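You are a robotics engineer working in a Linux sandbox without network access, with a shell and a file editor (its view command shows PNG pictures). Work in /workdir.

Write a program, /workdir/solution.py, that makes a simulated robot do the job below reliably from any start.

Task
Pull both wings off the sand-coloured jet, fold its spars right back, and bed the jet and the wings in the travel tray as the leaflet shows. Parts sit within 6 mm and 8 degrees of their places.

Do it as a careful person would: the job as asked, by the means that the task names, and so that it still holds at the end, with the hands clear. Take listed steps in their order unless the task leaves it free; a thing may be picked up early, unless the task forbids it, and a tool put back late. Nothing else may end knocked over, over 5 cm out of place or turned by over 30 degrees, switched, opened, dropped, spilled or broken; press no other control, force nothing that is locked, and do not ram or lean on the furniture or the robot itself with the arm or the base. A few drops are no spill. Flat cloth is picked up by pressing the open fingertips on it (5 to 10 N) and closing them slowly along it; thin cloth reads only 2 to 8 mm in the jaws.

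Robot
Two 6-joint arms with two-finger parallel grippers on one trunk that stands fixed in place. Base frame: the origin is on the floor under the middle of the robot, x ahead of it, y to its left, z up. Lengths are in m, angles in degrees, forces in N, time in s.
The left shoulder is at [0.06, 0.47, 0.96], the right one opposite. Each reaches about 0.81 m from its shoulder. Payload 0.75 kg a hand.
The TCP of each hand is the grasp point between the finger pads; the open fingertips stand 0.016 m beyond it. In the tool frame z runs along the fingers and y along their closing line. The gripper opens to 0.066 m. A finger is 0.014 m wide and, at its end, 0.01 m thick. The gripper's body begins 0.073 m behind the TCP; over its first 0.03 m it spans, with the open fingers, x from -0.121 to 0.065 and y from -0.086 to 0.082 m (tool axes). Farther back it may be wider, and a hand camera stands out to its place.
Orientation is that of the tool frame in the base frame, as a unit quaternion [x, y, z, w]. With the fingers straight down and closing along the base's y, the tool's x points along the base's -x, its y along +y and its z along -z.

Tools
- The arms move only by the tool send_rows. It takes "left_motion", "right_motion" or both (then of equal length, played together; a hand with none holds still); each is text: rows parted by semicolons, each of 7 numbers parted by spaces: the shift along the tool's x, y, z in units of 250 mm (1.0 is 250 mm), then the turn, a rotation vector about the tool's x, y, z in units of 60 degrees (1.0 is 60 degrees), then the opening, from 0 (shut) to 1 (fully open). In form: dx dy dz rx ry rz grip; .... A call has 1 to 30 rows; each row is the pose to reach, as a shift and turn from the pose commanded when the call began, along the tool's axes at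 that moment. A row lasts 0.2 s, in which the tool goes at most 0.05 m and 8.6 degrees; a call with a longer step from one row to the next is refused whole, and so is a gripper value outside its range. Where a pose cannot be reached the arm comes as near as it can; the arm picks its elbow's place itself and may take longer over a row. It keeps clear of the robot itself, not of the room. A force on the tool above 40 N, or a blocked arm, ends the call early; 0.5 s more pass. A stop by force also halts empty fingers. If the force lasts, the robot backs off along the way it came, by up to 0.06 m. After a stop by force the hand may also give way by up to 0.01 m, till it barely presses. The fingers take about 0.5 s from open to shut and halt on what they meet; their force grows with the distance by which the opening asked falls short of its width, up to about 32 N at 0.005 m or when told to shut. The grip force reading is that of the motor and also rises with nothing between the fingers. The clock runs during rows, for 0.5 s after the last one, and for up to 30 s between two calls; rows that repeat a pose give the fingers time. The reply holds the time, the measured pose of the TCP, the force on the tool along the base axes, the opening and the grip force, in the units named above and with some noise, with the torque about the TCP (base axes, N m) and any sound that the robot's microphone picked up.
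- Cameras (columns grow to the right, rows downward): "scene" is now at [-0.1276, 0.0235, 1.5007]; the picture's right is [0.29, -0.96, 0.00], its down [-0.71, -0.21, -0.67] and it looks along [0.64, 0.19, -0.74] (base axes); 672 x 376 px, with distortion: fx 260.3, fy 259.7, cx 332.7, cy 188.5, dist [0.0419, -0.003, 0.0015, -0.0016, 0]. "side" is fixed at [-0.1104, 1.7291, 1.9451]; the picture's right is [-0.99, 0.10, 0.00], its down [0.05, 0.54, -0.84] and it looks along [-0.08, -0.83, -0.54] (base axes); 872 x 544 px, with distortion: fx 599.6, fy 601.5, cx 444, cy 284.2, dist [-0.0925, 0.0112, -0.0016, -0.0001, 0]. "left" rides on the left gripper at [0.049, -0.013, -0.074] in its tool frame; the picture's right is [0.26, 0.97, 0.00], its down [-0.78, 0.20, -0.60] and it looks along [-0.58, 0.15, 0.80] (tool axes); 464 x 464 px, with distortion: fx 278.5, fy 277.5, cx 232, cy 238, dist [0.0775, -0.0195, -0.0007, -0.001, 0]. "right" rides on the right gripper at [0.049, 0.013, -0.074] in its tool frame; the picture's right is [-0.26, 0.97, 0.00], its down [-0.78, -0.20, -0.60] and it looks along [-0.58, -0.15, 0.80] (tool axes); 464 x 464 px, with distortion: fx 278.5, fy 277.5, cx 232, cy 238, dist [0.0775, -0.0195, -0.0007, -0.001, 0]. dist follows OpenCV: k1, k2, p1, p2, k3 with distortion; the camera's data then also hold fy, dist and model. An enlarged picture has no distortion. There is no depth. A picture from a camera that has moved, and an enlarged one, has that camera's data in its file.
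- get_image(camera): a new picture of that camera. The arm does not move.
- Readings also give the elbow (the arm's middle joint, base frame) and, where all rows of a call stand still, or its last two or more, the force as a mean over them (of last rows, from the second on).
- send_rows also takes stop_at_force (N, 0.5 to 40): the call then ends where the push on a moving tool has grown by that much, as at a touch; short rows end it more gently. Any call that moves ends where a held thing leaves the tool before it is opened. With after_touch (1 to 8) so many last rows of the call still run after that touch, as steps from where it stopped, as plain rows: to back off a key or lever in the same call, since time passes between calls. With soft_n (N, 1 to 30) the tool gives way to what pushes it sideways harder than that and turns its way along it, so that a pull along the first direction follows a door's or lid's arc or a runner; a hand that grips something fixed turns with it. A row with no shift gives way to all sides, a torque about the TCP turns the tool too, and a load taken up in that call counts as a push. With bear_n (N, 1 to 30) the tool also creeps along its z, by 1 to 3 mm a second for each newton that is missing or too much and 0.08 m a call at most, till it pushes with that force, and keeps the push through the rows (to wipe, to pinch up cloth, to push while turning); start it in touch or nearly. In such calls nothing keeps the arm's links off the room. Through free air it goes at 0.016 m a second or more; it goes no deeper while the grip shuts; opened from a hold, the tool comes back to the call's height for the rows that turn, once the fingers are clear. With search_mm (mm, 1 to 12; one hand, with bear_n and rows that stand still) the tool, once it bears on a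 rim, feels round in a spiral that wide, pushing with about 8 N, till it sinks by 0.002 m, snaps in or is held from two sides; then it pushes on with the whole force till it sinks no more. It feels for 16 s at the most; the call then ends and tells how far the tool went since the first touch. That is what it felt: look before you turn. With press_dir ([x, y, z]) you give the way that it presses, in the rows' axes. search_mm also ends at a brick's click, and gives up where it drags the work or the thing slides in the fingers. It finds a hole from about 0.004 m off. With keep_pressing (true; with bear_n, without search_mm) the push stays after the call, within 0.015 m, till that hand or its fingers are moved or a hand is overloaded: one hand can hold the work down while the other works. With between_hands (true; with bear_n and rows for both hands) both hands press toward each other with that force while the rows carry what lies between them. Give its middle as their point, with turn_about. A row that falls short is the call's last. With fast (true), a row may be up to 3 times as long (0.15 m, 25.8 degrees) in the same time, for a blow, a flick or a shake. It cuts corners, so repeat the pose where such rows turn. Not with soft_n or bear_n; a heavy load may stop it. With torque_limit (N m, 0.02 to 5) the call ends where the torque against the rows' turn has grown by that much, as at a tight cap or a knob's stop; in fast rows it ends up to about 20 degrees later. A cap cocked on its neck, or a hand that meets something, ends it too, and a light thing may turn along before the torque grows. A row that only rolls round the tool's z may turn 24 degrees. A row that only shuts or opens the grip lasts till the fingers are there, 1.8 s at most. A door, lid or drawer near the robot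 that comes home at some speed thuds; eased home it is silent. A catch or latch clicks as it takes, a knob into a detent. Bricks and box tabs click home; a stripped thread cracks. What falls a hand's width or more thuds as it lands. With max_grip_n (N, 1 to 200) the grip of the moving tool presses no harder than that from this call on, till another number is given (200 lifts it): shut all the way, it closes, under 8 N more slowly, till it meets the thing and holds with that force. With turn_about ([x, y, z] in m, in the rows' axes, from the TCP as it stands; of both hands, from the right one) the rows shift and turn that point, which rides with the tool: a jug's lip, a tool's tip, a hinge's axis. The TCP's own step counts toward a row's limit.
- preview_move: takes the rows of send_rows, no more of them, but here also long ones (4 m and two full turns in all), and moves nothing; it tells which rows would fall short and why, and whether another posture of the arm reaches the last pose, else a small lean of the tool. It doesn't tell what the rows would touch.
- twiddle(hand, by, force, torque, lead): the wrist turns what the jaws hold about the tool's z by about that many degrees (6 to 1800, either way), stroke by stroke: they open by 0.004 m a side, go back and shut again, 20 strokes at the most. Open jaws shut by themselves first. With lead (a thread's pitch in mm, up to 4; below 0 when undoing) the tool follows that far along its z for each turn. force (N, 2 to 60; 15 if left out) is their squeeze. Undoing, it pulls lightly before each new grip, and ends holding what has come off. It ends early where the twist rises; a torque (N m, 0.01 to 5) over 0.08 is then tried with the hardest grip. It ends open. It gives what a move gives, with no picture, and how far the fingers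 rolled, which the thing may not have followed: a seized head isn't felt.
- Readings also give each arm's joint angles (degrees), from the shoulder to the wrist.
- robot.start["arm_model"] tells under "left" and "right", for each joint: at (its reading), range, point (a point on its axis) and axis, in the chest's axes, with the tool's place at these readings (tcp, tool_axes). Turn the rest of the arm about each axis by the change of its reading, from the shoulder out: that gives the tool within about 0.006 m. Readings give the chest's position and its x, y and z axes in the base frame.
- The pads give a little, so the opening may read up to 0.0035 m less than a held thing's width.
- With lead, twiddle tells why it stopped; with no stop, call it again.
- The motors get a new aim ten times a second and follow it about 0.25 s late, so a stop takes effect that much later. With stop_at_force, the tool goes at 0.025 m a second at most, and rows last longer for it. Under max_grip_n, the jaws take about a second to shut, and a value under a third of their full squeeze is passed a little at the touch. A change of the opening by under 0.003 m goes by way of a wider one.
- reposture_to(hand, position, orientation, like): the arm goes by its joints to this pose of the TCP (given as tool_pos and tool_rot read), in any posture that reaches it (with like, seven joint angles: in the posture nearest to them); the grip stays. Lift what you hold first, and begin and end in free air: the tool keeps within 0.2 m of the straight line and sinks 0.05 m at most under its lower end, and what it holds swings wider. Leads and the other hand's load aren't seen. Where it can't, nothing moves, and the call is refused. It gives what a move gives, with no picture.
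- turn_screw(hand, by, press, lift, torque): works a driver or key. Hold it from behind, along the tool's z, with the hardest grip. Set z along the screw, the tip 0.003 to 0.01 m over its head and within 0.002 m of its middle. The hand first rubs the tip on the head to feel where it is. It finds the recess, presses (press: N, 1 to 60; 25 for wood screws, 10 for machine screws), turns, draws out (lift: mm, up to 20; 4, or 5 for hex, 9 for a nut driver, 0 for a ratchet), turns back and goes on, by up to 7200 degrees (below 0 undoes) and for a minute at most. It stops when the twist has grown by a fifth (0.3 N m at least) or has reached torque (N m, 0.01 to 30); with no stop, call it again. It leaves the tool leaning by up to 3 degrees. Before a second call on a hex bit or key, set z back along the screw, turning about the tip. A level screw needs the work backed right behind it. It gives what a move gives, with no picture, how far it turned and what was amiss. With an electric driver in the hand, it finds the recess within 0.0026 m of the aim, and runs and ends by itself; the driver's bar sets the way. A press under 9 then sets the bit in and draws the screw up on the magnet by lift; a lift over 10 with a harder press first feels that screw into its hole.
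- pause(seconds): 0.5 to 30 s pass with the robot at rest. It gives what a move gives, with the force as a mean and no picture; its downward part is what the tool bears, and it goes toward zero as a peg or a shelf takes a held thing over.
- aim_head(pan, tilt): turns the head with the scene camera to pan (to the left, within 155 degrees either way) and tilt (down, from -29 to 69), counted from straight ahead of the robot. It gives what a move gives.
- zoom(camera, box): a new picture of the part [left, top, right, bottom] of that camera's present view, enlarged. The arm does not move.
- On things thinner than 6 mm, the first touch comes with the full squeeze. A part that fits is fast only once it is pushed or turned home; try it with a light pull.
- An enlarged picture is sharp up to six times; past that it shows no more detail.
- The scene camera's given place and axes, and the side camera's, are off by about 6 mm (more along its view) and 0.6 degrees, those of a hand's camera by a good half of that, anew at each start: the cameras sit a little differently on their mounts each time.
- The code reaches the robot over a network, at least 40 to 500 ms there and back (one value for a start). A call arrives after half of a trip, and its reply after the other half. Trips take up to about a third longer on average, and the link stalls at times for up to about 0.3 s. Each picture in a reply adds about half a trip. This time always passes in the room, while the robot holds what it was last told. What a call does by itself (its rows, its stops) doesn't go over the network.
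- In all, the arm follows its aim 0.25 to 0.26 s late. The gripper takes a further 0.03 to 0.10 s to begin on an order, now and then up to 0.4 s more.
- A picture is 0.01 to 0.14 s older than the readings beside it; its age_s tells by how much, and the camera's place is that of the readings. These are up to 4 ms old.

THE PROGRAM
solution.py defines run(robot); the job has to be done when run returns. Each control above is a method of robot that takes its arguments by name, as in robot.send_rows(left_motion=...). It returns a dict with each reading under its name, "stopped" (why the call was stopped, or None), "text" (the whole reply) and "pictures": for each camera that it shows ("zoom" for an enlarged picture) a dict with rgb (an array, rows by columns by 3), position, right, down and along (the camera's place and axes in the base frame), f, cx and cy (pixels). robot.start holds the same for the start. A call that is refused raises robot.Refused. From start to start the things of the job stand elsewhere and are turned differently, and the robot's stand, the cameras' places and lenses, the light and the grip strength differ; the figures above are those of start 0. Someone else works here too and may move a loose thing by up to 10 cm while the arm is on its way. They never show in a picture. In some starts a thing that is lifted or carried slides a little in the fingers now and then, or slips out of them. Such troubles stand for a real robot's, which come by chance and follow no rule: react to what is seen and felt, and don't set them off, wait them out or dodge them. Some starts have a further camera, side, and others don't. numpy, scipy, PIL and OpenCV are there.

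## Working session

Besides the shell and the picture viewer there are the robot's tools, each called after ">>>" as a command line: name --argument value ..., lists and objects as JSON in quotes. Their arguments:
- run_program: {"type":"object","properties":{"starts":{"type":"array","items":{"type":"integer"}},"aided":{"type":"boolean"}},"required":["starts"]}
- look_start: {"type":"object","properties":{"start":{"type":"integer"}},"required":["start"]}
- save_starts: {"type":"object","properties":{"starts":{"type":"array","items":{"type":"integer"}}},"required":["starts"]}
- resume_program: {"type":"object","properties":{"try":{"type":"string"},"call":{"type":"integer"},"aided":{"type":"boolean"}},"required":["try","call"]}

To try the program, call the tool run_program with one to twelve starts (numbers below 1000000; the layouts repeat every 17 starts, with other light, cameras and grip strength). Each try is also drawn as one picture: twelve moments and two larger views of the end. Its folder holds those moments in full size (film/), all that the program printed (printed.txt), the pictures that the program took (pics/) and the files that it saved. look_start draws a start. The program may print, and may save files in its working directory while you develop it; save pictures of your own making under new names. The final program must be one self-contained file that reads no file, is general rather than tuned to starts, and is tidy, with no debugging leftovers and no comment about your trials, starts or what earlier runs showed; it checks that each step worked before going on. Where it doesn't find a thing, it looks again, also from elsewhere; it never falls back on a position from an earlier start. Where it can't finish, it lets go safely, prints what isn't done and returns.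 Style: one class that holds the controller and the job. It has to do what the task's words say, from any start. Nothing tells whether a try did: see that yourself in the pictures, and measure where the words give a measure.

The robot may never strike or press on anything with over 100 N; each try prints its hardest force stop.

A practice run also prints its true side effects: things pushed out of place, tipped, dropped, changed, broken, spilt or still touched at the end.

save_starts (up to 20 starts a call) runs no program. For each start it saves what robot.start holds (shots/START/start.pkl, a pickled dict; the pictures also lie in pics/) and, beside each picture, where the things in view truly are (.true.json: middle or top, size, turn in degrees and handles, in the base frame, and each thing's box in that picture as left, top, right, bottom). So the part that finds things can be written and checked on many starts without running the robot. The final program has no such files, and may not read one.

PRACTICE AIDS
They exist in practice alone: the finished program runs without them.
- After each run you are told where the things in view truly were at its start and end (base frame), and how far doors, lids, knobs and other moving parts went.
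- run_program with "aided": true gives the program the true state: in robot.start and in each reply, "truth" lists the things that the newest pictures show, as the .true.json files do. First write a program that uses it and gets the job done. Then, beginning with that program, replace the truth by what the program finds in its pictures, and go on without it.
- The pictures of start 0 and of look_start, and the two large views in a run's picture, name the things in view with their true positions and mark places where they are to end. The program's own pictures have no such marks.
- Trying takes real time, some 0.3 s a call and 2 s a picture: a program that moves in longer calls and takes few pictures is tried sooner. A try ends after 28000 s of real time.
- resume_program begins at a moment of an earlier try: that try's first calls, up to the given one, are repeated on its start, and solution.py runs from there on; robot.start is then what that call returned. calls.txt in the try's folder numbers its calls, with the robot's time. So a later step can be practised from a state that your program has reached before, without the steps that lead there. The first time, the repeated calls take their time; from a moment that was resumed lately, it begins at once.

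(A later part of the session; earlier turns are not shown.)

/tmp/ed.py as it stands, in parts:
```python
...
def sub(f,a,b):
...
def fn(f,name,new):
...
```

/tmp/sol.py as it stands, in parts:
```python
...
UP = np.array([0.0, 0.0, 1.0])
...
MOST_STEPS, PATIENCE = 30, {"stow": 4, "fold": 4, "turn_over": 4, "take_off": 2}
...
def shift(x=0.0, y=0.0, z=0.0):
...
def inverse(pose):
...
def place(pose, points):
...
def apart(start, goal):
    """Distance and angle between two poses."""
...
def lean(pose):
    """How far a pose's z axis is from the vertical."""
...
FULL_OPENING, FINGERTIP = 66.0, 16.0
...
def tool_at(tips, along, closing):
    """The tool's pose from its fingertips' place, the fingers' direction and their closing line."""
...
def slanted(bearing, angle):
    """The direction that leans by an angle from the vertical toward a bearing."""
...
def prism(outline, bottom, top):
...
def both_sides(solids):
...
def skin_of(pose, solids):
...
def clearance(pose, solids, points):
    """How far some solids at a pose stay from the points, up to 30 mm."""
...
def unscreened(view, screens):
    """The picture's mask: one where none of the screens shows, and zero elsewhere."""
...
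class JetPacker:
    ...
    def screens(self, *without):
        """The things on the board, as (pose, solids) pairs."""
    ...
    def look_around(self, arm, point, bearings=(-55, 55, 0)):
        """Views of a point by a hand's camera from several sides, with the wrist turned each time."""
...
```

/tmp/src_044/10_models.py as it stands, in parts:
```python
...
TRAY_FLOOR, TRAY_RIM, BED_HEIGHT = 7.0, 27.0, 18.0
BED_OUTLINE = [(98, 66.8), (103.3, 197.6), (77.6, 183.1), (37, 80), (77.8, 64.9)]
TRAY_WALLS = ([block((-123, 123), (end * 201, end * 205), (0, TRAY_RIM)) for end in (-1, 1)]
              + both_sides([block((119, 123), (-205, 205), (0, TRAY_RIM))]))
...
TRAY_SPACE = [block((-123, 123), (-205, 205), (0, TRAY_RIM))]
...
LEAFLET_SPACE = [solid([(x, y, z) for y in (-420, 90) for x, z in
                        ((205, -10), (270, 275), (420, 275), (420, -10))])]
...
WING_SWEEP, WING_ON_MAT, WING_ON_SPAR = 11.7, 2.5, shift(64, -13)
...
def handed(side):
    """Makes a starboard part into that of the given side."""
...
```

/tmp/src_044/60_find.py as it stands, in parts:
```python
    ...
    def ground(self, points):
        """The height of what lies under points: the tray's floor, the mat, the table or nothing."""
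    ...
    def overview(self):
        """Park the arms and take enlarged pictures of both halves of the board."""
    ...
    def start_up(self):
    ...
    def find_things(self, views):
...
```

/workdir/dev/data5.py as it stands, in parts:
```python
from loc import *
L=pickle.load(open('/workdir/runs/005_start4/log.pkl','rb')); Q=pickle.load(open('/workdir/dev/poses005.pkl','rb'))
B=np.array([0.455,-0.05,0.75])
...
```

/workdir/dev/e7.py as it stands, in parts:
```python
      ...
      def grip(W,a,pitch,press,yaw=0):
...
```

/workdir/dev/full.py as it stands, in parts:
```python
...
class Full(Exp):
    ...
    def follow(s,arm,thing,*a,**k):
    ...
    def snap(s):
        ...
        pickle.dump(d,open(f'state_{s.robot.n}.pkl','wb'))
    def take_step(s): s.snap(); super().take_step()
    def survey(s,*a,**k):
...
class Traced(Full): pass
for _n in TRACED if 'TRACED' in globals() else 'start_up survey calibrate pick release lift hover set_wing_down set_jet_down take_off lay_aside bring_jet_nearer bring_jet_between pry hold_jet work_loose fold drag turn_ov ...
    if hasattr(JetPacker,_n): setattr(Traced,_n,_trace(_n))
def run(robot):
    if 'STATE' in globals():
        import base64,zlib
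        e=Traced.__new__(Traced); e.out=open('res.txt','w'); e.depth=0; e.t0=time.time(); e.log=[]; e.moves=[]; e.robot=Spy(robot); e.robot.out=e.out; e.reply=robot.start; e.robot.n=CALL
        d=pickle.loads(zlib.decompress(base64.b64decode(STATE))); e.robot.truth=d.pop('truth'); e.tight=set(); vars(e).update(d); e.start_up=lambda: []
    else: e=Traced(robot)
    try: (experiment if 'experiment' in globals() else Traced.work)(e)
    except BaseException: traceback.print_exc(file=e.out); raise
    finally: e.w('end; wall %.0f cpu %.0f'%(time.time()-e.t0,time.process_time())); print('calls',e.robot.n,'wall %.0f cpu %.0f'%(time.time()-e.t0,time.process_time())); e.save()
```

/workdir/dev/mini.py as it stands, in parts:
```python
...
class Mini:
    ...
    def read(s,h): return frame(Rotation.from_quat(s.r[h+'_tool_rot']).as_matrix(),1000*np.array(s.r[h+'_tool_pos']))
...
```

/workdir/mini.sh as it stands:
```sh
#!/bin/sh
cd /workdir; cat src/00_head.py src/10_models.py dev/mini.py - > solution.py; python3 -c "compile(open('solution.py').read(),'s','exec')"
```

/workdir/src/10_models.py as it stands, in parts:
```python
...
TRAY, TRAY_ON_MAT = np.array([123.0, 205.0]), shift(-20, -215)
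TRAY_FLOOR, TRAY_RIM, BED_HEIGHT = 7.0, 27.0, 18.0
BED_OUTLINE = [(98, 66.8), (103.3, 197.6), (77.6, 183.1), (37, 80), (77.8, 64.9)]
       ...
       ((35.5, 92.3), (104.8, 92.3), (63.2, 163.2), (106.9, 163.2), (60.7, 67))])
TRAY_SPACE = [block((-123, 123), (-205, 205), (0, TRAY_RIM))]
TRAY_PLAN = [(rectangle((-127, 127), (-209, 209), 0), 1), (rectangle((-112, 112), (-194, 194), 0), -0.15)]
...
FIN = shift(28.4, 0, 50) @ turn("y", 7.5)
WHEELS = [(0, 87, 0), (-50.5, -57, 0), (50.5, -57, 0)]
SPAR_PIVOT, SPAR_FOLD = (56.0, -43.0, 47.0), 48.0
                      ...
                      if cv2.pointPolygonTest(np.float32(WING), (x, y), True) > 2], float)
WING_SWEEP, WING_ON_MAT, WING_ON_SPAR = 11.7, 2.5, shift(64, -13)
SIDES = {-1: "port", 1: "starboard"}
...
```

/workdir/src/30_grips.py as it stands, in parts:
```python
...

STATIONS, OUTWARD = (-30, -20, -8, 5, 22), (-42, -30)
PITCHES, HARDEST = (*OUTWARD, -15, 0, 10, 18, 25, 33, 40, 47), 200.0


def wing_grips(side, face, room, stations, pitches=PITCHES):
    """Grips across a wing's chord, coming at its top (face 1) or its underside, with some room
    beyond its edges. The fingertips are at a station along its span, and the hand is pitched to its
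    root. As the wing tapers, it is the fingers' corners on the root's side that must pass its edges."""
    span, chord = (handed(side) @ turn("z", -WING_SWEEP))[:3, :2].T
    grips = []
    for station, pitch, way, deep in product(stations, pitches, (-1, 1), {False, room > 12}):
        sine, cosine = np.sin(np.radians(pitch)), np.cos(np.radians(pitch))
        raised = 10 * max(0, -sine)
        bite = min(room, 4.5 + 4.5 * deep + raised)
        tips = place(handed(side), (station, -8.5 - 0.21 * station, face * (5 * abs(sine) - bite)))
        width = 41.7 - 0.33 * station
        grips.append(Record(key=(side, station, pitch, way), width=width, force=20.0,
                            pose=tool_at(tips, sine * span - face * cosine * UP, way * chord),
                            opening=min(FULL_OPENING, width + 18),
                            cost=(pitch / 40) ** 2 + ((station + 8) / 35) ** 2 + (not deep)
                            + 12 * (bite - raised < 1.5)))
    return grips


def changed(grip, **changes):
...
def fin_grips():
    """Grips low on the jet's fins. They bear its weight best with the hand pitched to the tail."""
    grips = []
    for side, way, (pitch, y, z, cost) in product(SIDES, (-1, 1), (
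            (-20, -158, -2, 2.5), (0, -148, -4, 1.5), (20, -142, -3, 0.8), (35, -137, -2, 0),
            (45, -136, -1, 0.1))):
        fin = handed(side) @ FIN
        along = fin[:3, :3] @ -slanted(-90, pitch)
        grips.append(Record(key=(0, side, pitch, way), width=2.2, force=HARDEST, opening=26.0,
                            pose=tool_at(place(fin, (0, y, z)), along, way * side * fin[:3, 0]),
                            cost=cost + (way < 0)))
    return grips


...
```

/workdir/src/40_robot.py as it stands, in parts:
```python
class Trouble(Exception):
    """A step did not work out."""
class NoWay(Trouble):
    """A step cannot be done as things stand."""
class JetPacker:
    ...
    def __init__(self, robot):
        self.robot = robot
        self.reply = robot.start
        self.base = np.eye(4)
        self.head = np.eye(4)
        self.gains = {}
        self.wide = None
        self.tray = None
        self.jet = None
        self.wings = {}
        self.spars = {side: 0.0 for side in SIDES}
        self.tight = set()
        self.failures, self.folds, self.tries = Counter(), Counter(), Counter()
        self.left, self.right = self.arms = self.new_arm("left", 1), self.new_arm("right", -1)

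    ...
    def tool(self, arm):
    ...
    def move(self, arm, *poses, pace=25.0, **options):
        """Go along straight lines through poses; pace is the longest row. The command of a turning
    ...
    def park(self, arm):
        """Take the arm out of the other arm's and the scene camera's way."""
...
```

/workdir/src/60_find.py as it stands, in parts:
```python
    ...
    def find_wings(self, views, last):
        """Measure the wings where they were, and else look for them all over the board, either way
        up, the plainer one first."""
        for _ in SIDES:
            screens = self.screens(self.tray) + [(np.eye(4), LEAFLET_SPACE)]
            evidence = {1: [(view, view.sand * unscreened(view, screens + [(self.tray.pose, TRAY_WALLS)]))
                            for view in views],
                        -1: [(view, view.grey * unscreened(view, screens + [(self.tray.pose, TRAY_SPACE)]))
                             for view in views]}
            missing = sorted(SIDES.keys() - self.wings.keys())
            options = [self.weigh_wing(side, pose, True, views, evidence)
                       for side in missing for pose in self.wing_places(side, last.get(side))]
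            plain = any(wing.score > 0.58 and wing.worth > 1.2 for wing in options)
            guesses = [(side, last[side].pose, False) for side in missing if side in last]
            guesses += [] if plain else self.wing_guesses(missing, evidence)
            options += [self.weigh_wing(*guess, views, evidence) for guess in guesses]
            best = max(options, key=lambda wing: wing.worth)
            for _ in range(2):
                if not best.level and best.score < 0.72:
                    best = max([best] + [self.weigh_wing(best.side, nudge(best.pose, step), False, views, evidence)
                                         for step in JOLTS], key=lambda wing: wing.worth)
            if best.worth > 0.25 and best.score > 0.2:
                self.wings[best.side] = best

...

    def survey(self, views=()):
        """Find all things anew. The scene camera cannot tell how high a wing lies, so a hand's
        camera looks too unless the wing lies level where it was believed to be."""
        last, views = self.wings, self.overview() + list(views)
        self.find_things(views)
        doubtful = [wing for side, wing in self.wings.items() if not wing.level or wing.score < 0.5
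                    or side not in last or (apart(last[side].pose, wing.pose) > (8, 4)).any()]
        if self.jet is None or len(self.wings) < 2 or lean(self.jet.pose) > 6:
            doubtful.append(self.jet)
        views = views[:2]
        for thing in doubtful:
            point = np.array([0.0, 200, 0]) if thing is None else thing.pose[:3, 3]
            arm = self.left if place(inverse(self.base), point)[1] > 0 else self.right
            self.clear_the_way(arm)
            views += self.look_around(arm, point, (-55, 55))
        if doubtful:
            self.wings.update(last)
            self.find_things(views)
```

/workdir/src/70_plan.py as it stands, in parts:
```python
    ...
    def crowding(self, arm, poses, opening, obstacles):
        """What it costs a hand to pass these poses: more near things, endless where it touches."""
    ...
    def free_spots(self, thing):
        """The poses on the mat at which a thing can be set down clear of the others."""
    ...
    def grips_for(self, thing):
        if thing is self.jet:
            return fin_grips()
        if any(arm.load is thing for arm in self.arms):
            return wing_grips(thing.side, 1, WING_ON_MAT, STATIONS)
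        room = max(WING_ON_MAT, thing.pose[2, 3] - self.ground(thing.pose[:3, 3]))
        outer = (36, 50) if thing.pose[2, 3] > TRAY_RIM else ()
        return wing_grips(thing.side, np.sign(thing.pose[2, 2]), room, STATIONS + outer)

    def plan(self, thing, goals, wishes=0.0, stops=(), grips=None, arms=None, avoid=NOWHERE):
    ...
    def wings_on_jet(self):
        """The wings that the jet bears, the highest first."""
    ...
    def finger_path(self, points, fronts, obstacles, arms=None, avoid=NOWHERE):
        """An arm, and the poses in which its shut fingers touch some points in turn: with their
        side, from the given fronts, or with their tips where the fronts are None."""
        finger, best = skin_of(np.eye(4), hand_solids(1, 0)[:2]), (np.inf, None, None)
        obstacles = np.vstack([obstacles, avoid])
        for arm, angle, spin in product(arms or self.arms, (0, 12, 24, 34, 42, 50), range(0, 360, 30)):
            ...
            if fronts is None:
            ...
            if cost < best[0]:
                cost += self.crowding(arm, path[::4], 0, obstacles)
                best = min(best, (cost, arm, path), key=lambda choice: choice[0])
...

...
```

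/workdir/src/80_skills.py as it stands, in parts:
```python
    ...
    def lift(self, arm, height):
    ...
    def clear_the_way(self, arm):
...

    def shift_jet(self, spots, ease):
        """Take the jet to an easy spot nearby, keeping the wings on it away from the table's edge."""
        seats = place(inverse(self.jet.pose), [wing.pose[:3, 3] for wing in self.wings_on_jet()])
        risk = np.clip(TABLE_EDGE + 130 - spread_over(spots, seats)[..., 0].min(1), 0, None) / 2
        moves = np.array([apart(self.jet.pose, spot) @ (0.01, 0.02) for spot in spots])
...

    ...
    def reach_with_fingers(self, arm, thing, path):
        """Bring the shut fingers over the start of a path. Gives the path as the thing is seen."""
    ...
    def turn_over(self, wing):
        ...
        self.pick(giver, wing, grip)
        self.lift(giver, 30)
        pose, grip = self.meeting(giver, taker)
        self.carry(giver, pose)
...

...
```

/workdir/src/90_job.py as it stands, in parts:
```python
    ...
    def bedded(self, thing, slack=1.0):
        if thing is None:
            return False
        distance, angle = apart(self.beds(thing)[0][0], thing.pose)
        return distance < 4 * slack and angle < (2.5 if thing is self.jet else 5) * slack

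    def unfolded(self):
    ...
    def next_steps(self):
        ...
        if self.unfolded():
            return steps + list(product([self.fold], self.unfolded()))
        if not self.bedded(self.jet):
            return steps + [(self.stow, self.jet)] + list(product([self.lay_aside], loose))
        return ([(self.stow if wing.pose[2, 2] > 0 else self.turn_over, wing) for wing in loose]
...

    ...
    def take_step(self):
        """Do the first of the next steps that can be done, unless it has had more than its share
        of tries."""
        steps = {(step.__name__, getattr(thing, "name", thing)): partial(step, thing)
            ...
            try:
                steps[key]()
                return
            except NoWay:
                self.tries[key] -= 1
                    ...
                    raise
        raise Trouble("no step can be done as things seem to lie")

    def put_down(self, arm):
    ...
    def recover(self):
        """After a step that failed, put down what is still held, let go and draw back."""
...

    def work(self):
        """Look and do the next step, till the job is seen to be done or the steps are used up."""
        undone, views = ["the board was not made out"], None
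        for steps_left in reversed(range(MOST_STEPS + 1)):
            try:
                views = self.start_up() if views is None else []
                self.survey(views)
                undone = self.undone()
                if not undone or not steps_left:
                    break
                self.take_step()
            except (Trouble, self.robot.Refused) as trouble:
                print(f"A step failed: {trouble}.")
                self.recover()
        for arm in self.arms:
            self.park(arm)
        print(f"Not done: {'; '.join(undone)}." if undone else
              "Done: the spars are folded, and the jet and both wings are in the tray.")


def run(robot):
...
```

```bash
cd /workdir; cat > /tmp/e.py <<'E'
import sys; sys.path.insert(0,'/workdir/dev')
from ed import *
sub('10_models.py','TRAY_FLOOR, TRAY_RIM, BED_HEIGHT = 7.0, 27.0, 18.0','TRAY_FLOOR, TRAY_RIM, BED_HEIGHT = 7.0, 27.0, 19.0')
sub('10_models.py','TRAY_SPACE = [','TRAY_PRINTS = both_sides([prism(BED_OUTLINE, TRAY_FLOOR - 1, TRAY_FLOOR + 1)])\nTRAY_SPACE = [')
sub('60_find.py','''            screens = self.screens(self.tray) + [(np.eye(4), LEAFLET_SPACE)]
            evidence = {1: [(view, view.sand * unscreened(view, screens + [(self.tray.pose, TRAY_WALLS)]))
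                            for view in views],
                        -1: [(view, view.grey * unscreened(view, screens + [(self.tray.pose, TRAY_SPACE)]))
                             for view in views]}''','''            screens = self.screens(self.tray) + [(np.eye(4), LEAFLET_SPACE), (self.tray.pose, TRAY_WALLS)]
            evidence = {1: [(view, view.sand * unscreened(view, screens)) for view in views],
                        -1: [(view, view.grey * unscreened(view, screens + [(self.tray.pose, TRAY_PRINTS)]))
                             for view in views]}''')
sub('30_grips.py','''        grips.append(Record(key=(side, station, pitch, way), width=width, force=20.0,
                            pose=tool_at(tips, sine * span - face * cosine * UP, way * chord),
                            opening=min(FULL_OPENING, width + 18),
                            cost=(pitch / 40) ** 2 + ((station + 8) / 35) ** 2 + (not deep)
                            + 12 * (bite - raised < 1.5)))''','''        if bite - raised > 1.5:
            grips.append(Record(key=(side, station, pitch, way), width=width, force=20.0,
                                pose=tool_at(tips, sine * span - face * cosine * UP, way * chord),
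                                opening=min(FULL_OPENING, width + 18),
                                cost=(pitch / 40) ** 2 + ((station + 8) / 35) ** 2 + (not deep)))''')
sub('70_plan.py','''        room = max(WING_ON_MAT, thing.pose[2, 3] - self.ground(thing.pose[:3, 3]))
        outer = (36, 50) if thing.pose[2, 3] > TRAY_RIM else ()
        return wing_grips(thing.side, np.sign(thing.pose[2, 2]), room, STATIONS + outer)
''','''        height, ground = thing.pose[2, 3], self.ground(thing.pose[:3, 3])
        grips = wing_grips(thing.side, np.sign(thing.pose[2, 2]), max(WING_ON_MAT, height - ground),
                           STATIONS + (36, 50) * bool(height > TRAY_RIM))
        narrow = [changed(grip, opening=grip.width + 8, cost=grip.cost + 2) for grip in grips]
        return grips + narrow * bool(ground > 0)
''')
sub('80_skills.py','''        self.lift(giver, 30)
        pose, grip''','''        self.move(giver, shift(z=30) @ self.tool(giver), pace=6)
        with suppress(Trouble):
            self.follow(giver, wing)
        pose, grip''')
fn('80_skills.py','drag','''
    def drag(self, thing):
        """Slide a thing that cannot be gripped to an easier place, with the fingertips on it."""
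        if thing is self.jet:
            easy, points = JET_AT_HAND, place(thing.pose, JET_TOP)
        else:
            easy, points = WING_AT_HAND, place(thing.pose @ handed(thing.side), WING_TOP) + 3 * UP
        obstacles, own = self.obstacles(thing), skin_of(thing.pose, thing.solids)

        def ease(way):
            rooms = np.array([clearance(shift(*part * way) @ thing.pose, thing.solids, obstacles)
                              for part in np.linspace(0.2, 1, 5)])
            return 3 * rooms.mean() + 30 * min(0, rooms.min()) - np.linalg.norm(thing.pose[:2, 3] + way[:2] - easy)

        way = max((length * slanted(bearing, 90) for length, bearing in product((20, 60), range(0, 360, 15))), key=ease)
        for point in sorted(points, key=lambda point: -point @ way):
            with suppress(NoWay):
                arm, path = self.finger_path(point + np.outer(np.linspace(0, 1, 5), way), None, obstacles,
                                             avoid=own[own[:, 2] > point[2] + 15])
                path = self.reach_with_fingers(arm, thing, path)
                self.move(arm, path[0], shift(z=-9) @ path[0], pace=4)
                self.move(arm, *[shift(z=-9) @ pose for pose in path], pace=4, stop_at_force=16)
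                self.move(arm, path[-1] @ shift(z=-50), pace=10)
                return
        raise NoWay(f"the {thing.name} is out of reach")
''')
sub('70_plan.py','self.crowding(arm, path[::4], 0, obstacles)','self.crowding(arm, path[::2], 0, obstacles)')
sub('10_models.py','''WHEELS = [(0, 87, 0)''','''JET_TOP = [(0, -40, 55), (30, 0, 53), (-30, 0, 53)]
WHEELS = [(0, 87, 0)''')
sub('10_models.py','''WING_SWEEP, WING_ON_MAT''','''WING_TOP = [(-45, 3, 0), (-12, -3.6, 0), (25, -11, 0)]
WING_SWEEP, WING_ON_MAT''')
sub('30_grips.py','''STATIONS, OUTWARD = (-30, -20, -8, 5, 22), (-42, -30)
PITCHES, HARDEST = (*OUTWARD, -15, 0, 10, 18, 25, 33, 40, 47), 200.0
''','''STATIONS, PITCHES = (-30, -20, -8, 5, 22), (-42, -30, -15, 0, 10, 18, 25, 33, 40, 47)
JET_AT_HAND, WING_AT_HAND = (-20, 250), (-60, 120)
LOOKOUTS = np.array([(0.0, 150, 0), (0, -200, 0), (-60, 370, 0), (-130, 0, 0)])
''')
sub('30_grips.py','force=HARDEST','force=200.0')
sub('80_skills.py','''    def shift_jet(self, spots, ease):
        """Take the jet to an easy spot nearby, keeping the wings on it away from the table's edge."""
        seats = place(inverse(self.jet.pose), [wing.pose[:3, 3] for wing in self.wings_on_jet()])
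''','''    def centre(self, jet):
        """Set the jet where the fingers get at both its spars."""
        spots = self.free_spots(jet)
        self.shift_jet(spots, np.linalg.norm(spots[:, :2, 3] - JET_AT_HAND, axis=1) / 30)

    def shift_jet(self, spots, ease):
        """Take the jet to an easy spot nearby, keeping the wings on it away from the table's edge."""
        seats = place(inverse(self.jet.pose), [thing.pose[:3, 3] for thing in (self.jet, *self.wings_on_jet())])
''')
sub('90_job.py','''            return steps + list(product([self.fold], self.unfolded()))''','''            return steps + list(product([self.fold], self.unfolded())) + [(self.centre, self.jet), (self.drag, self.jet)]''')
sub('90_job.py','''[(self.stow, self.jet)] + list(product([self.lay_aside], loose))''','''[(self.stow, self.jet), *product([self.lay_aside], loose), (self.drag, self.jet)]''')
sub('90_job.py','''        """Do the first of the next steps that can be done, unless it has had more than its share
        of tries."""''','''        """Do the first of the next steps that can be done, unless it has had more than its share
        of tries. Tells whether there was one."""''')
sub('90_job.py','''                steps[key]()
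                return
''','''                steps[key]()
                return True
''')
sub('90_job.py','''        raise Trouble("no step can be done as things seem to lie")
''','''        return False
''')
fn('90_job.py','work','''
    def work(self):
        """Look and do the next step, till the job is seen to be done or no step is left."""
        undone, views, idle = ["the board was not made out"], None, 0
        for steps_left in reversed(range(MOST_STEPS + 1)):
            try:
                views = self.start_up() if views is None else []
                self.survey(views)
                undone = self.undone()
                if not undone or not steps_left or idle == len(LOOKOUTS):
                    break
                idle = 0 if self.take_step() else idle + 1
            except (Trouble, self.robot.Refused) as trouble:
                print(f"A step failed: {trouble}.")
                self.recover()
        for arm in self.arms:
            self.park(arm)
        print(f"Not done: {'; '.join(undone)}." if undone else
              "Done: the spars are folded, and the jet and both wings are in the tray.")
''')
fn('60_find.py','survey','''
    def survey(self, views=()):
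        """Find all things anew. The scene camera cannot tell how high a wing lies, so a hand's
        camera looks too unless the wing lies level where it was believed to be. For a missing
        thing it looks somewhere else each time."""
        last, views = self.wings, self.overview() + list(views)
        self.find_things(views)
        points = [wing.pose[:3, 3] for side, wing in self.wings.items() if not wing.level or wing.score < 0.5
                  or side not in last or (apart(last[side].pose, wing.pose) > (8, 4)).any()]
        if self.jet is not None and (len(self.wings) < 2 or lean(self.jet.pose) > 6):
            points.append(self.jet.pose[:3, 3])
        if self.jet is None or len(self.wings) < 2:
            points.append(LOOKOUTS[self.searches % len(LOOKOUTS)])
            self.searches += 1
        views = views[:2]
        for point in points:
            arm = self.left if place(inverse(self.base), point)[1] > 0 else self.right
            self.clear_the_way(arm)
            views += self.look_around(arm, point, (-55, 55))
        if points:
            self.wings.update(last)
            self.find_things(views)
''')
sub('40_robot.py','        self.tight = set()\n','        self.tight, self.searches = set(), 0\n')
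s=open('/workdir/dev/full.py').read()
s=s.replace("e.tight=set();","e.tight=set(); e.searches=0;").replace("s.snap(); super().take_step()","s.snap(); return super().take_step()").replace("pry hold_jet","centre pry hold_jet")
open('/workdir/dev/full.py','w').write(s)
E
python3 /tmp/e.py; ./build.sh full.py; cd dev; timeout 580 python3 t36.py 2 5 6 9 10 12 7 2>&1 | cut -c1-130
```

```text
2 [555.   0.]
     fingers jet left lean 0 [ 19. -57.   0.]
     fingers jet left lean 24 [  3. -60.   0.]
     jet l(-1, -20, 1)->[-80. 180.   0.]-60 0.4s
     jet r(1, 35, -1)->[ -20. -215.    7.]0 0.2s
     port wing l(-8, 0, -1)->[-120.   80.    2.]-105 1.0s
     port wing r(-8, 25, -1)->[-90. -84.  22.]-90 0.5s
     starboard wing l(-30, 33, 1)->[-120.   80.    2.]30 2.2s
     starboard wing r(-8, 33, 1)->[ 50. -84.  28.]90 1.5s
5 [505.   0.]
     fingers jet left lean 12 [ 58. -15.   0.]
     fingers jet left lean 12 [ 51. -31.   0.]
     jet l(-1, -20, 1)->[-80. 260.   0.]0 0.3s
     jet r(-1, 35, 1)->[ -20. -215.    7.]0 0.1s
     starboard wing l(-30, 40, 1)->[-120.   60.    2.]15 0.9s
     starboard wing r(-8, 25, 1)->[ 50. -84.  22.]90 0.8s
     port wing l(-8, 0, -1)->[-120.   80.    2.]-105 0.9s
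     port wing r(-8, 18, -1)->[-90. -84.  22.]-90 0.7s
6 [455. -50.]
     fingers jet left lean 0 [-31. -54.   0.]
     fingers jet left lean 24 [-41. -47.   0.]
     jet r(1, 45, -1)->[ -20. -215.    7.]0 0.2s
     port wing l(-8, 0, 1)->[-120.   80.    2.]-105 1.0s
     starboard wing l(-20, 25, -1)->[-20.  80.   2.]15 1.1s
     port wing r(5, 25, -1)->[-90. -84.  22.]-90 0.9s
     starboard wing r(-8, 18, 1)->[ 50. -84.  22.]90 0.9s
9 [555. -50.]
     fingers jet left lean 0 [ 13. -60.   0.]
     fingers jet left lean 34 [  1. -56.   0.]
     jet l(-1, -20, 1)->[-60. 260.   0.]-15 0.5s
     jet r(-1, 35, 1)->[ -20. -215.    7.]0 0.1s
     port wing l(5, 0, -1)->[-120.   80.    2.]-105 1.0s
     port wing r(-8, 18, -1)->[-90. -84.  22.]-90 1.0s
    NOWAY stow no way was found to move the starboard wing
     fingers starboard wing left lean 34 [-58. -16.   0.]
     starboard wing l(-30, 33, -1)->[-120.   60.    2.]15 0.6s
     starboard wing r(-8, 25, 1)->[ 50. -84.  22.]90 0.6s
10 [505. -50.]
     off port wing [-76. -16.   0.] l(-8, 0, -1)->[-186.  153.   47.]0
     port wing l(-8, 0, -1)->[-60. 380.   2.]165 0.3s
    NOWAY take_off no way was found to move the starboard wing
     jet r(-1, 45, 1)->[-60. 260.   0.]0 0.2s
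     off starboard wing [ 76. -16.   0.] l(-20, 33, 1)->[136. 188.  47.]0
     starboard wing l(-20, 33, 1)->[ 80. 380.   2.]-60 0.5s
     fingers jet left lean 0 [  9. -58.   0.]
     fingers jet left lean 12 [-10. -61.   0.]
     jet r(-1, 35, 1)->[ -20. -215.    7.]0 0.1s
     port wing l(5, 0, -1)->[-120.   80.    2.]-105 0.9s
     port wing r(-8, 18, -1)->[-90. -84.  22.]-90 0.7s
     starboard wing l(-8, 18, -1)->[-120.   60.    2.]15 1.1s
     starboard wing r(-8, 18, 1)->[ 50. -84.  22.]90 0.8s
12 [455. -50.]
     fingers jet left lean 0 [-14. -59.   0.]
     fingers jet left lean 24 [-29. -55.   0.]
     jet r(1, 45, 1)->[ -20. -215.    7.]0 0.1s
     starboard wing l(-20, 25, 1)->[-120.   60.    2.]15 0.7s
     starboard wing r(-8, 18, 1)->[ 50. -84.  22.]90 0.8s
     flip 0.3s (-1, 22, 0, -1) (-1, -20, 33, 1) [-10.  70. 130.] leans [65, 83] [-33.  40.  93. -92.  50. 108.] [  32.   52.   74.
     port wing r(-20, 33, 1)->[-120.   80.    2.]-90 1.1s
     port wing r(-8, 18, -1)->[-90. -84.  22.]-90 1.0s
7 [505.   0.]
     off port wing [ 0.  0. 18.] l(5, 0, -1)->[-114.  172.   71.]9
     port wing l(5, 0, -1)->[-60. 380.   2.]60 0.3s
     fingers jet left lean 0 [ -7. -59.   0.]
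     fingers jet left lean 12 [-23. -57.   0.]
     jet r(-1, 45, 1)->[ -20. -215.    7.]0 0.2s
     flip 0.3s (1, 22, 40, -1) (1, -30, 25, -1) [-80.  70.  90.] leans [51, 66] [-32.  37.  96. -71.  50. -76.] [ 42.  47.  75.  8
     starboard wing r(-30, 25, -1)->[-120.   80.    2.]90 0.7s
     starboard wing r(-8, 25, 1)->[ 50. -84.  22.]90 0.5s
     port wing l(-8, 0, -1)->[-120.   80.    2.]-105 0.8s
     port wing r(-8, 18, -1)->[-90. -84.  22.]-90 0.6s
```

```bash
cd /workdir; df -h . | tail -1; du -sh runs
```

```text
/dev/vda        252G  2.6G   79G   4% /
983M	runs
```

>>> run_program --starts '[34,32,39,23,27,19,24,28,18,25,30,43]' --aided true

```text
start 34: the program ran to its end; ended at 1299 s after 536 calls; force stops 0; side effects: none; picture: runs/045_start34/film.png
truly, at the start (base frame, m): sand-coloured jet middle [0.551, 0.23, 0.8], turned -102.0 degrees; sand-coloured port wing middle [0.394, 0.167, 0.753], turned -97.0 degrees; sand-coloured starboard wing middle [0.635, 0.17, 0.794], turned -90.0 degrees; port stub spar middle [0.461, 0.199, 0.797], turned to 0.0 degrees (shut 48.0, open 0.0); starboard stub spar middle [0.621, 0.166, 0.797], turned to 0.0 degrees (shut 48.0, open 0.0); travel tray middle [0.485, -0.215, 0.763], turned -90.0 degrees; travel board middle [0.505, 0.0, 0.747], turned -90.0 degrees
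truly, at the end (base frame, m): sand-coloured jet middle [0.488, -0.213, 0.806], turned -90.0 degrees; sand-coloured port wing middle [0.417, -0.084, 0.772], turned 180.0 degrees; sand-coloured starboard wing middle [0.557, -0.083, 0.772], turned -2.0 degrees; port stub spar middle [0.42, -0.278, 0.803], turned to 47.8 degrees (shut 48.0, open 0.0); starboard stub spar middle [0.558, -0.278, 0.803], turned to 47.9 degrees (shut 48.0, open 0.0); travel tray middle [0.486, -0.215, 0.763], turned -90.0 degrees
truly, parts that move: port stub spar turns from 48 (shut) to 0 (open) degrees: 0 at the start, 0 to 48 on the way, 47.8 at the end; starboard stub spar turns from 48 (shut) to 0 (open) degrees: 0 at the start, 0 to 48 on the way, 47.9 at the end
A step failed: the starboard wing is not where it should be.
A step failed: the jet is not where it should be.
Done: the spars are folded, and the jet and both wings are in the tray.
calls 536 wall 1555 cpu 143

start 32: the program ran to its end; ended at 1296 s after 542 calls; force stops 0; side effects: none; picture: runs/045_start32/film.png
truly, at the start (base frame, m): sand-coloured jet middle [0.55, 0.168, 0.8], turned -111.0 degrees; sand-coloured port wing middle [0.408, 0.043, 0.8], turned -73.0 degrees; sand-coloured starboard wing middle [0.655, 0.07, 0.796], turned -82.0 degrees; travel board middle [0.505, -0.1, 0.747], turned -90.0 degrees; travel tray middle [0.485, -0.315, 0.763], turned -90.0 degrees; port stub spar middle [0.457, 0.152, 0.797], turned to 0.0 degrees (shut 48.0, open 0.0); starboard stub spar middle [0.608, 0.093, 0.797], turned to 3.3 degrees (shut 48.0, open 0.0)
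truly, at the end (base frame, m): sand-coloured jet middle [0.487, -0.317, 0.806], turned -90.0 degrees; sand-coloured port wing middle [0.417, -0.186, 0.772], turned 179.0 degrees; sand-coloured starboard wing middle [0.557, -0.187, 0.772], turned 0.0 degrees; port stub spar middle [0.418, -0.382, 0.803], turned to 48.0 degrees (shut 48.0, open 0.0); starboard stub spar middle [0.556, -0.382, 0.803], turned to 47.9 degrees (shut 48.0, open 0.0); travel tray middle [0.486, -0.317, 0.763], turned -90.0 degrees
truly, parts that move: port stub spar turns from 48 (shut) to 0 (open) degrees: 0 at the start, 0 to 48 on the way, 48 at the end; starboard stub spar turns from 48 (shut) to 0 (open) degrees: 3.3 at the start, 0.7 to 48 on the way, 47.9 at the end
A step failed: the port wing sits tight.
A step failed: the starboard wing is not where it should be.
A step failed: the left arm halted: stopped in row 30 (left hand): the held thing left the tool; the commanded pose is now the measured one.
Done: the spars are folded, and the jet and both wings are in the tray.
calls 542 wall 1475 cpu 130

start 39: the program ran to its end; ended at 1287 s after 425 calls; force stops 0; side effects: none; picture: runs/045_start39/film.png
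truly, at the start (base frame, m): sand-coloured jet middle [0.489, 0.297, 0.8], turned -24.0 degrees; sand-coloured port wing middle [0.395, 0.169, 0.753], turned -90.0 degrees; sand-coloured starboard wing middle [0.705, 0.155, 0.749], turned -90.0 degrees; starboard stub spar middle [0.566, 0.352, 0.797], turned to 0.0 degrees (shut 48.0, open 0.0); port stub spar middle [0.501, 0.203, 0.797], turned to 0.0 degrees (shut 48.0, open 0.0); travel board middle [0.505, 0.0, 0.747], turned -90.0 degrees; travel tray middle [0.485, -0.215, 0.763], turned -90.0 degrees
truly, at the end (base frame, m): sand-coloured jet middle [0.486, -0.213, 0.806], turned -90.0 degrees; sand-coloured port wing middle [0.416, -0.084, 0.772], turned 180.0 degrees; sand-coloured starboard wing middle [0.557, -0.08, 0.772], turned 0.0 degrees; port stub spar middle [0.417, -0.278, 0.803], turned to 47.7 degrees (shut 48.0, open 0.0); starboard stub spar middle [0.555, -0.279, 0.803], turned to 48.0 degrees (shut 48.0, open 0.0); travel tray middle [0.485, -0.215, 0.763], turned -90.0 degrees
truly, parts that move: starboard stub spar turns from 48 (shut) to 0 (open) degrees: 0 at the start, 0 to 48 on the way, 48 at the end; port stub spar turns from 48 (shut) to 0 (open) degrees: 0 at the start, 0 to 47.7 on the way, 47.7 at the end
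A step failed: the port wing is not where it should be.
Done: the spars are folded, and the jet and both wings are in the tray.
calls 425 wall 1299 cpu 105

start 23: the program ran to its end; ended at 643 s after 283 calls; force stops 0; side effects: none; picture: runs/045_start23/film.png
truly, at the start (base frame, m): sand-coloured jet middle [0.534, 0.234, 0.8], turned -129.0 degrees; sand-coloured port wing middle [0.346, 0.108, 0.753], turned -96.0 degrees; sand-coloured starboard wing middle [0.584, 0.118, 0.753], turned -90.0 degrees; port stub spar middle [0.44, 0.247, 0.797], turned to 0.0 degrees (shut 48.0, open 0.0); travel tray middle [0.435, -0.265, 0.763], turned -90.0 degrees; travel board middle [0.455, -0.05, 0.747], turned -90.0 degrees; starboard stub spar middle [0.568, 0.145, 0.797], turned to 0.0 degrees (shut 48.0, open 0.0)
truly, at the end (base frame, m): sand-coloured jet middle [0.437, -0.264, 0.806], turned -90.0 degrees; sand-coloured port wing middle [0.366, -0.133, 0.772], turned 180.0 degrees; sand-coloured starboard wing middle [0.506, -0.132, 0.772], turned 0.0 degrees; port stub spar middle [0.368, -0.329, 0.803], turned to 48.0 degrees (shut 48.0, open 0.0); starboard stub spar middle [0.506, -0.329, 0.803], turned to 47.7 degrees (shut 48.0, open 0.0); travel tray middle [0.435, -0.265, 0.763], turned -90.0 degrees
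truly, parts that move: port stub spar turns from 48 (shut) to 0 (open) degrees: 0 at the start, 0 to 48 on the way, 48 at the end; starboard stub spar turns from 48 (shut) to 0 (open) degrees: 0 at the start, 0 to 48 on the way, 47.7 at the end
Done: the spars are folded, and the jet and both wings are in the tray.
calls 283 wall 733 cpu 48

start 27: the program ran to its end; ended at 739 s after 375 calls; force stops 0; side effects: none; picture: runs/045_start27/film.png
truly, at the start (base frame, m): sand-coloured jet middle [0.515, 0.175, 0.8], turned -90.0 degrees; sand-coloured port wing middle [0.395, 0.119, 0.797], turned -90.0 degrees; sand-coloured starboard wing middle [0.635, 0.119, 0.797], turned -90.0 degrees; travel board middle [0.505, -0.05, 0.747], turned -90.0 degrees; travel tray middle [0.485, -0.265, 0.763], turned -90.0 degrees
truly, at the end (base frame, m): sand-coloured jet middle [0.487, -0.263, 0.806], turned -90.0 degrees; sand-coloured port wing middle [0.418, -0.134, 0.772], turned 180.0 degrees; sand-coloured starboard wing middle [0.557, -0.133, 0.772], turned 0.0 degrees; port stub spar middle [0.418, -0.328, 0.803], turned to 48.0 degrees (shut 48.0, open 0.0); starboard stub spar middle [0.556, -0.328, 0.803], turned to 47.9 degrees (shut 48.0, open 0.0); travel tray middle [0.486, -0.265, 0.763], turned -90.0 degrees
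truly, parts that move: port stub spar turns from 48 (shut) to 0 (open) degrees: 0 at the start, 0 to 48 on the way, 48 at the end; starboard stub spar turns from 48 (shut) to 0 (open) degrees: 7.3 at the start, 7.3 to 48 on the way, 47.9 at the end
A step failed: the fingers missed the starboard wing.
A step failed: the port wing is not where it should be.
Done: the spars are folded, and the jet and both wings are in the tray.
calls 375 wall 872 cpu 58

start 19: the program ran to its end; ended at 1015 s after 373 calls; force stops 0; side effects: none; picture: runs/045_start19/film.png
truly, at the start (base frame, m): sand-coloured jet middle [0.543, 0.236, 0.8], turned -80.0 degrees; sand-coloured port wing middle [0.445, 0.161, 0.753], turned -96.0 degrees; sand-coloured starboard wing middle [0.685, 0.169, 0.753], turned -89.0 degrees; travel board middle [0.555, 0.0, 0.747], turned -90.0 degrees; travel tray middle [0.535, -0.215, 0.763], turned -90.0 degrees; port stub spar middle [0.471, 0.175, 0.797], turned to 0.0 degrees (shut 48.0, open 0.0); starboard stub spar middle [0.631, 0.202, 0.797], turned to 0.0 degrees (shut 48.0, open 0.0)
truly, at the end (base frame, m): sand-coloured jet middle [0.535, -0.215, 0.806], turned -90.0 degrees; sand-coloured port wing middle [0.468, -0.084, 0.772], turned 180.0 degrees; sand-coloured starboard wing middle [0.605, -0.081, 0.772], turned 0.0 degrees; port stub spar middle [0.466, -0.28, 0.803], turned to 47.9 degrees (shut 48.0, open 0.0)
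truly, parts that move: port stub spar turns from 48 (shut) to 0 (open) degrees: 0 at the start, 0 to 48 on the way, 47.9 at the end; starboard stub spar turns from 48 (shut) to 0 (open) degrees: 0 at the start, 0 to 48 on the way, 47.9 at the end
A step failed: the right arm halted: stopped in row 7 (right hand): the held thing left the tool; the commanded pose is now the measured one.
A step failed: the right arm halted: out of reach.
Done: the spars are folded, and the jet and both wings are in the tray.
calls 373 wall 1134 cpu 75

start 24: the program ran to its end; ended at 518 s after 283 calls; force stops 0; side effects: none; picture: runs/045_start24/film.png
truly, at the start (base frame, m): sand-coloured jet middle [0.51, 0.254, 0.8], turned -105.0 degrees; sand-coloured port wing middle [0.391, 0.172, 0.802], turned -91.0 degrees; sand-coloured starboard wing middle [0.637, 0.17, 0.797], turned -97.0 degrees; travel board middle [0.505, 0.0, 0.747], turned -90.0 degrees; travel tray middle [0.485, -0.215, 0.763], turned -90.0 degrees; port stub spar middle [0.419, 0.229, 0.797], turned to 0.0 degrees (shut 48.0, open 0.0); starboard stub spar middle [0.576, 0.186, 0.797], turned to 1.5 degrees (shut 48.0, open 0.0)
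truly, at the end (base frame, m): sand-coloured jet middle [0.485, -0.213, 0.806], turned -90.0 degrees; sand-coloured port wing middle [0.416, -0.082, 0.772], turned 180.0 degrees; sand-coloured starboard wing middle [0.557, -0.082, 0.772], turned 0.0 degrees; port stub spar middle [0.416, -0.278, 0.803], turned to 47.9 degrees (shut 48.0, open 0.0); starboard stub spar middle [0.554, -0.278, 0.803], turned to 48.0 degrees (shut 48.0, open 0.0); travel tray middle [0.485, -0.215, 0.763], turned -90.0 degrees
truly, parts that move: port stub spar turns from 48 (shut) to 0 (open) degrees: 0 at the start, 0 to 48 on the way, 47.9 at the end; starboard stub spar turns from 48 (shut) to 0 (open) degrees: 1.5 at the start, 1.5 to 48 on the way, 48 at the end
A step failed: the board with the tray is not to be seen.
Done: the spars are folded, and the jet and both wings are in the tray.
calls 283 wall 700 cpu 56

start 28: the program ran to its end; ended at 858 s after 371 calls; force stops 0; side effects: none; picture: runs/045_start28/film.png
truly, at the start (base frame, m): sand-coloured jet middle [0.467, 0.215, 0.8], turned -56.0 degrees; sand-coloured port wing middle [0.395, 0.118, 0.753], turned -89.0 degrees; sand-coloured starboard wing middle [0.635, 0.12, 0.794], turned -90.0 degrees; starboard stub spar middle [0.561, 0.22, 0.797], turned to 0.0 degrees (shut 48.0, open 0.0); port stub spar middle [0.426, 0.13, 0.797], turned to 0.0 degrees (shut 48.0, open 0.0); travel board middle [0.505, -0.05, 0.747], turned -90.0 degrees; travel tray middle [0.485, -0.265, 0.763], turned -90.0 degrees
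truly, at the end (base frame, m): sand-coloured jet middle [0.485, -0.264, 0.806], turned -90.0 degrees; sand-coloured port wing middle [0.415, -0.132, 0.772], turned 180.0 degrees; sand-coloured starboard wing middle [0.554, -0.133, 0.772], turned 0.0 degrees; port stub spar middle [0.416, -0.329, 0.803], turned to 48.0 degrees (shut 48.0, open 0.0); starboard stub spar middle [0.554, -0.329, 0.803], turned to 47.9 degrees (shut 48.0, open 0.0); travel tray middle [0.485, -0.265, 0.763], turned -90.0 degrees
truly, parts that move: starboard stub spar turns from 48 (shut) to 0 (open) degrees: 0 at the start, 0 to 48 on the way, 47.9 at the end; port stub spar turns from 48 (shut) to 0 (open) degrees: 0 at the start, 0 to 48 on the way, 48 at the end
Done: the spars are folded, and the jet and both wings are in the tray.
calls 371 wall 998 cpu 75

start 18: the program ran to its end; ended at 1013 s after 402 calls; force stops 0; side effects: none; picture: runs/045_start18/film.png
truly, at the start (base frame, m): sand-coloured jet middle [0.497, 0.241, 0.8], turned -35.0 degrees; sand-coloured port wing middle [0.345, 0.119, 0.753], turned -90.0 degrees; sand-coloured starboard wing middle [0.581, 0.118, 0.792], turned -88.0 degrees; travel board middle [0.455, -0.05, 0.747], turned -90.0 degrees; travel tray middle [0.435, -0.265, 0.763], turned -90.0 degrees; port stub spar middle [0.49, 0.147, 0.797], turned to 0.0 degrees (shut 48.0, open 0.0)
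truly, at the end (base frame, m): sand-coloured jet middle [0.436, -0.264, 0.806], turned -90.0 degrees; sand-coloured port wing middle [0.366, -0.133, 0.772], turned -180.0 degrees; sand-coloured starboard wing middle [0.505, -0.133, 0.772], turned 0.0 degrees; port stub spar middle [0.367, -0.329, 0.803], turned to 48.0 degrees (shut 48.0, open 0.0); starboard stub spar middle [0.505, -0.33, 0.803], turned to 47.9 degrees (shut 48.0, open 0.0); travel tray middle [0.435, -0.265, 0.763], turned -90.0 degrees
truly, parts that move: port stub spar turns from 48 (shut) to 0 (open) degrees: 0 at the start, 0 to 48 on the way, 48 at the end; starboard stub spar turns from 48 (shut) to 0 (open) degrees: 0 at the start, 0 to 48 on the way, 47.9 at the end
A step failed: the port wing is not where it should be.
A step failed: the right arm halted: stopped in row 15 (right hand): the held thing left the tool; the commanded pose is now the measured one.
Done: the spars are folded, and the jet and both wings are in the tray.
calls 402 wall 1161 cpu 121

start 25: the program ran to its end; ended at 589 s after 252 calls; force stops 0; side effects: none; picture: runs/045_start25/film.png
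truly, at the start (base frame, m): sand-coloured jet middle [0.485, 0.254, 0.8], turned -95.0 degrees; sand-coloured port wing middle [0.335, 0.128, 0.753], turned -60.0 degrees; sand-coloured starboard wing middle [0.626, 0.131, 0.753], turned -115.0 degrees; port stub spar middle [0.4, 0.213, 0.797], turned to 0.0 degrees (shut 48.0, open 0.0); starboard stub spar middle [0.562, 0.199, 0.797], turned to 0.0 degrees (shut 48.0, open 0.0); travel board middle [0.455, -0.05, 0.747], turned -90.0 degrees; travel tray middle [0.435, -0.265, 0.763], turned -90.0 degrees
truly, at the end (base frame, m): sand-coloured jet middle [0.437, -0.263, 0.806], turned -90.0 degrees; sand-coloured port wing middle [0.366, -0.134, 0.772], turned 180.0 degrees; sand-coloured starboard wing middle [0.507, -0.133, 0.772], turned 0.0 degrees; port stub spar middle [0.368, -0.328, 0.803], turned to 47.9 degrees (shut 48.0, open 0.0); starboard stub spar middle [0.506, -0.329, 0.803], turned to 48.0 degrees (shut 48.0, open 0.0); travel tray middle [0.436, -0.264, 0.763], turned -90.0 degrees
truly, parts that move: port stub spar turns from 48 (shut) to 0 (open) degrees: 0 at the start, 0 to 48 on the way, 47.9 at the end; starboard stub spar turns from 48 (shut) to 0 (open) degrees: 0 at the start, 0 to 48 on the way, 48 at the end
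Done: the spars are folded, and the jet and both wings are in the tray.
calls 252 wall 722 cpu 57

start 30: the program ran to its end; ended at 611 s after 288 calls; force stops 1, the hardest at 40 N; side effects: none; picture: runs/045_start30/film.png
truly, at the start (base frame, m): sand-coloured jet middle [0.575, 0.211, 0.796], turned -153.0 degrees; sand-coloured port wing middle [0.345, 0.119, 0.753], turned -90.0 degrees; sand-coloured starboard wing middle [0.592, 0.118, 0.762], turned -80.0 degrees; port stub spar middle [0.495, 0.262, 0.796], turned to -0.0 degrees (shut 48.0, open 0.0); starboard stub spar middle [0.568, 0.116, 0.796], turned to -0.0 degrees (shut 48.0, open 0.0); travel board middle [0.455, -0.05, 0.747], turned -90.0 degrees; travel tray middle [0.435, -0.265, 0.763], turned -90.0 degrees
truly, at the end (base frame, m): sand-coloured jet middle [0.435, -0.264, 0.806], turned -90.0 degrees; sand-coloured port wing middle [0.366, -0.132, 0.772], turned 179.0 degrees; sand-coloured starboard wing middle [0.507, -0.131, 0.772], turned 0.0 degrees; port stub spar middle [0.365, -0.329, 0.803], turned to 47.6 degrees (shut 48.0, open 0.0); starboard stub spar middle [0.503, -0.33, 0.803], turned to 48.0 degrees (shut 48.0, open 0.0); travel tray middle [0.435, -0.265, 0.763], turned -90.0 degrees
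truly, parts that move: port stub spar turns from 48 (shut) to 0 (open) degrees: -0 at the start, -0 to 48 on the way, 47.6 at the end; starboard stub spar turns from 48 (shut) to 0 (open) degrees: -0 at the start, -0 to 48 on the way, 48 at the end
Done: the spars are folded, and the jet and both wings are in the tray.
calls 288 wall 738 cpu 51

start 43: the program ran to its end; ended at 827 s after 352 calls; force stops 0; side effects: none; picture: runs/045_start43/film.png
truly, at the start (base frame, m): sand-coloured jet middle [0.574, 0.248, 0.8], turned -86.0 degrees; sand-coloured port wing middle [0.445, 0.118, 0.753], turned -84.0 degrees; sand-coloured starboard wing middle [0.717, 0.137, 0.753], turned -132.0 degrees; travel board middle [0.555, -0.05, 0.747], turned -90.0 degrees; travel tray middle [0.535, -0.265, 0.763], turned -90.0 degrees; port stub spar middle [0.496, 0.194, 0.797], turned to 0.0 degrees (shut 48.0, open 0.0)
truly, at the end (base frame, m): sand-coloured jet middle [0.535, -0.264, 0.806], turned -90.0 degrees; sand-coloured port wing middle [0.465, -0.133, 0.772], turned 180.0 degrees; sand-coloured starboard wing middle [0.605, -0.133, 0.772], turned 1.0 degrees; port stub spar middle [0.466, -0.329, 0.803], turned to 48.0 degrees (shut 48.0, open 0.0); starboard stub spar middle [0.604, -0.33, 0.803], turned to 47.8 degrees (shut 48.0, open 0.0); travel tray middle [0.535, -0.265, 0.763], turned -90.0 degrees
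truly, parts that move: port stub spar turns from 48 (shut) to 0 (open) degrees: 0 at the start, 0 to 48 on the way, 48 at the end; starboard stub spar turns from 48 (shut) to 0 (open) degrees: 0 at the start, 0 to 48 on the way, 47.8 at the end
Done: the spars are folded, and the jet and both wings are in the tray.
calls 352 wall 944 cpu 54
```

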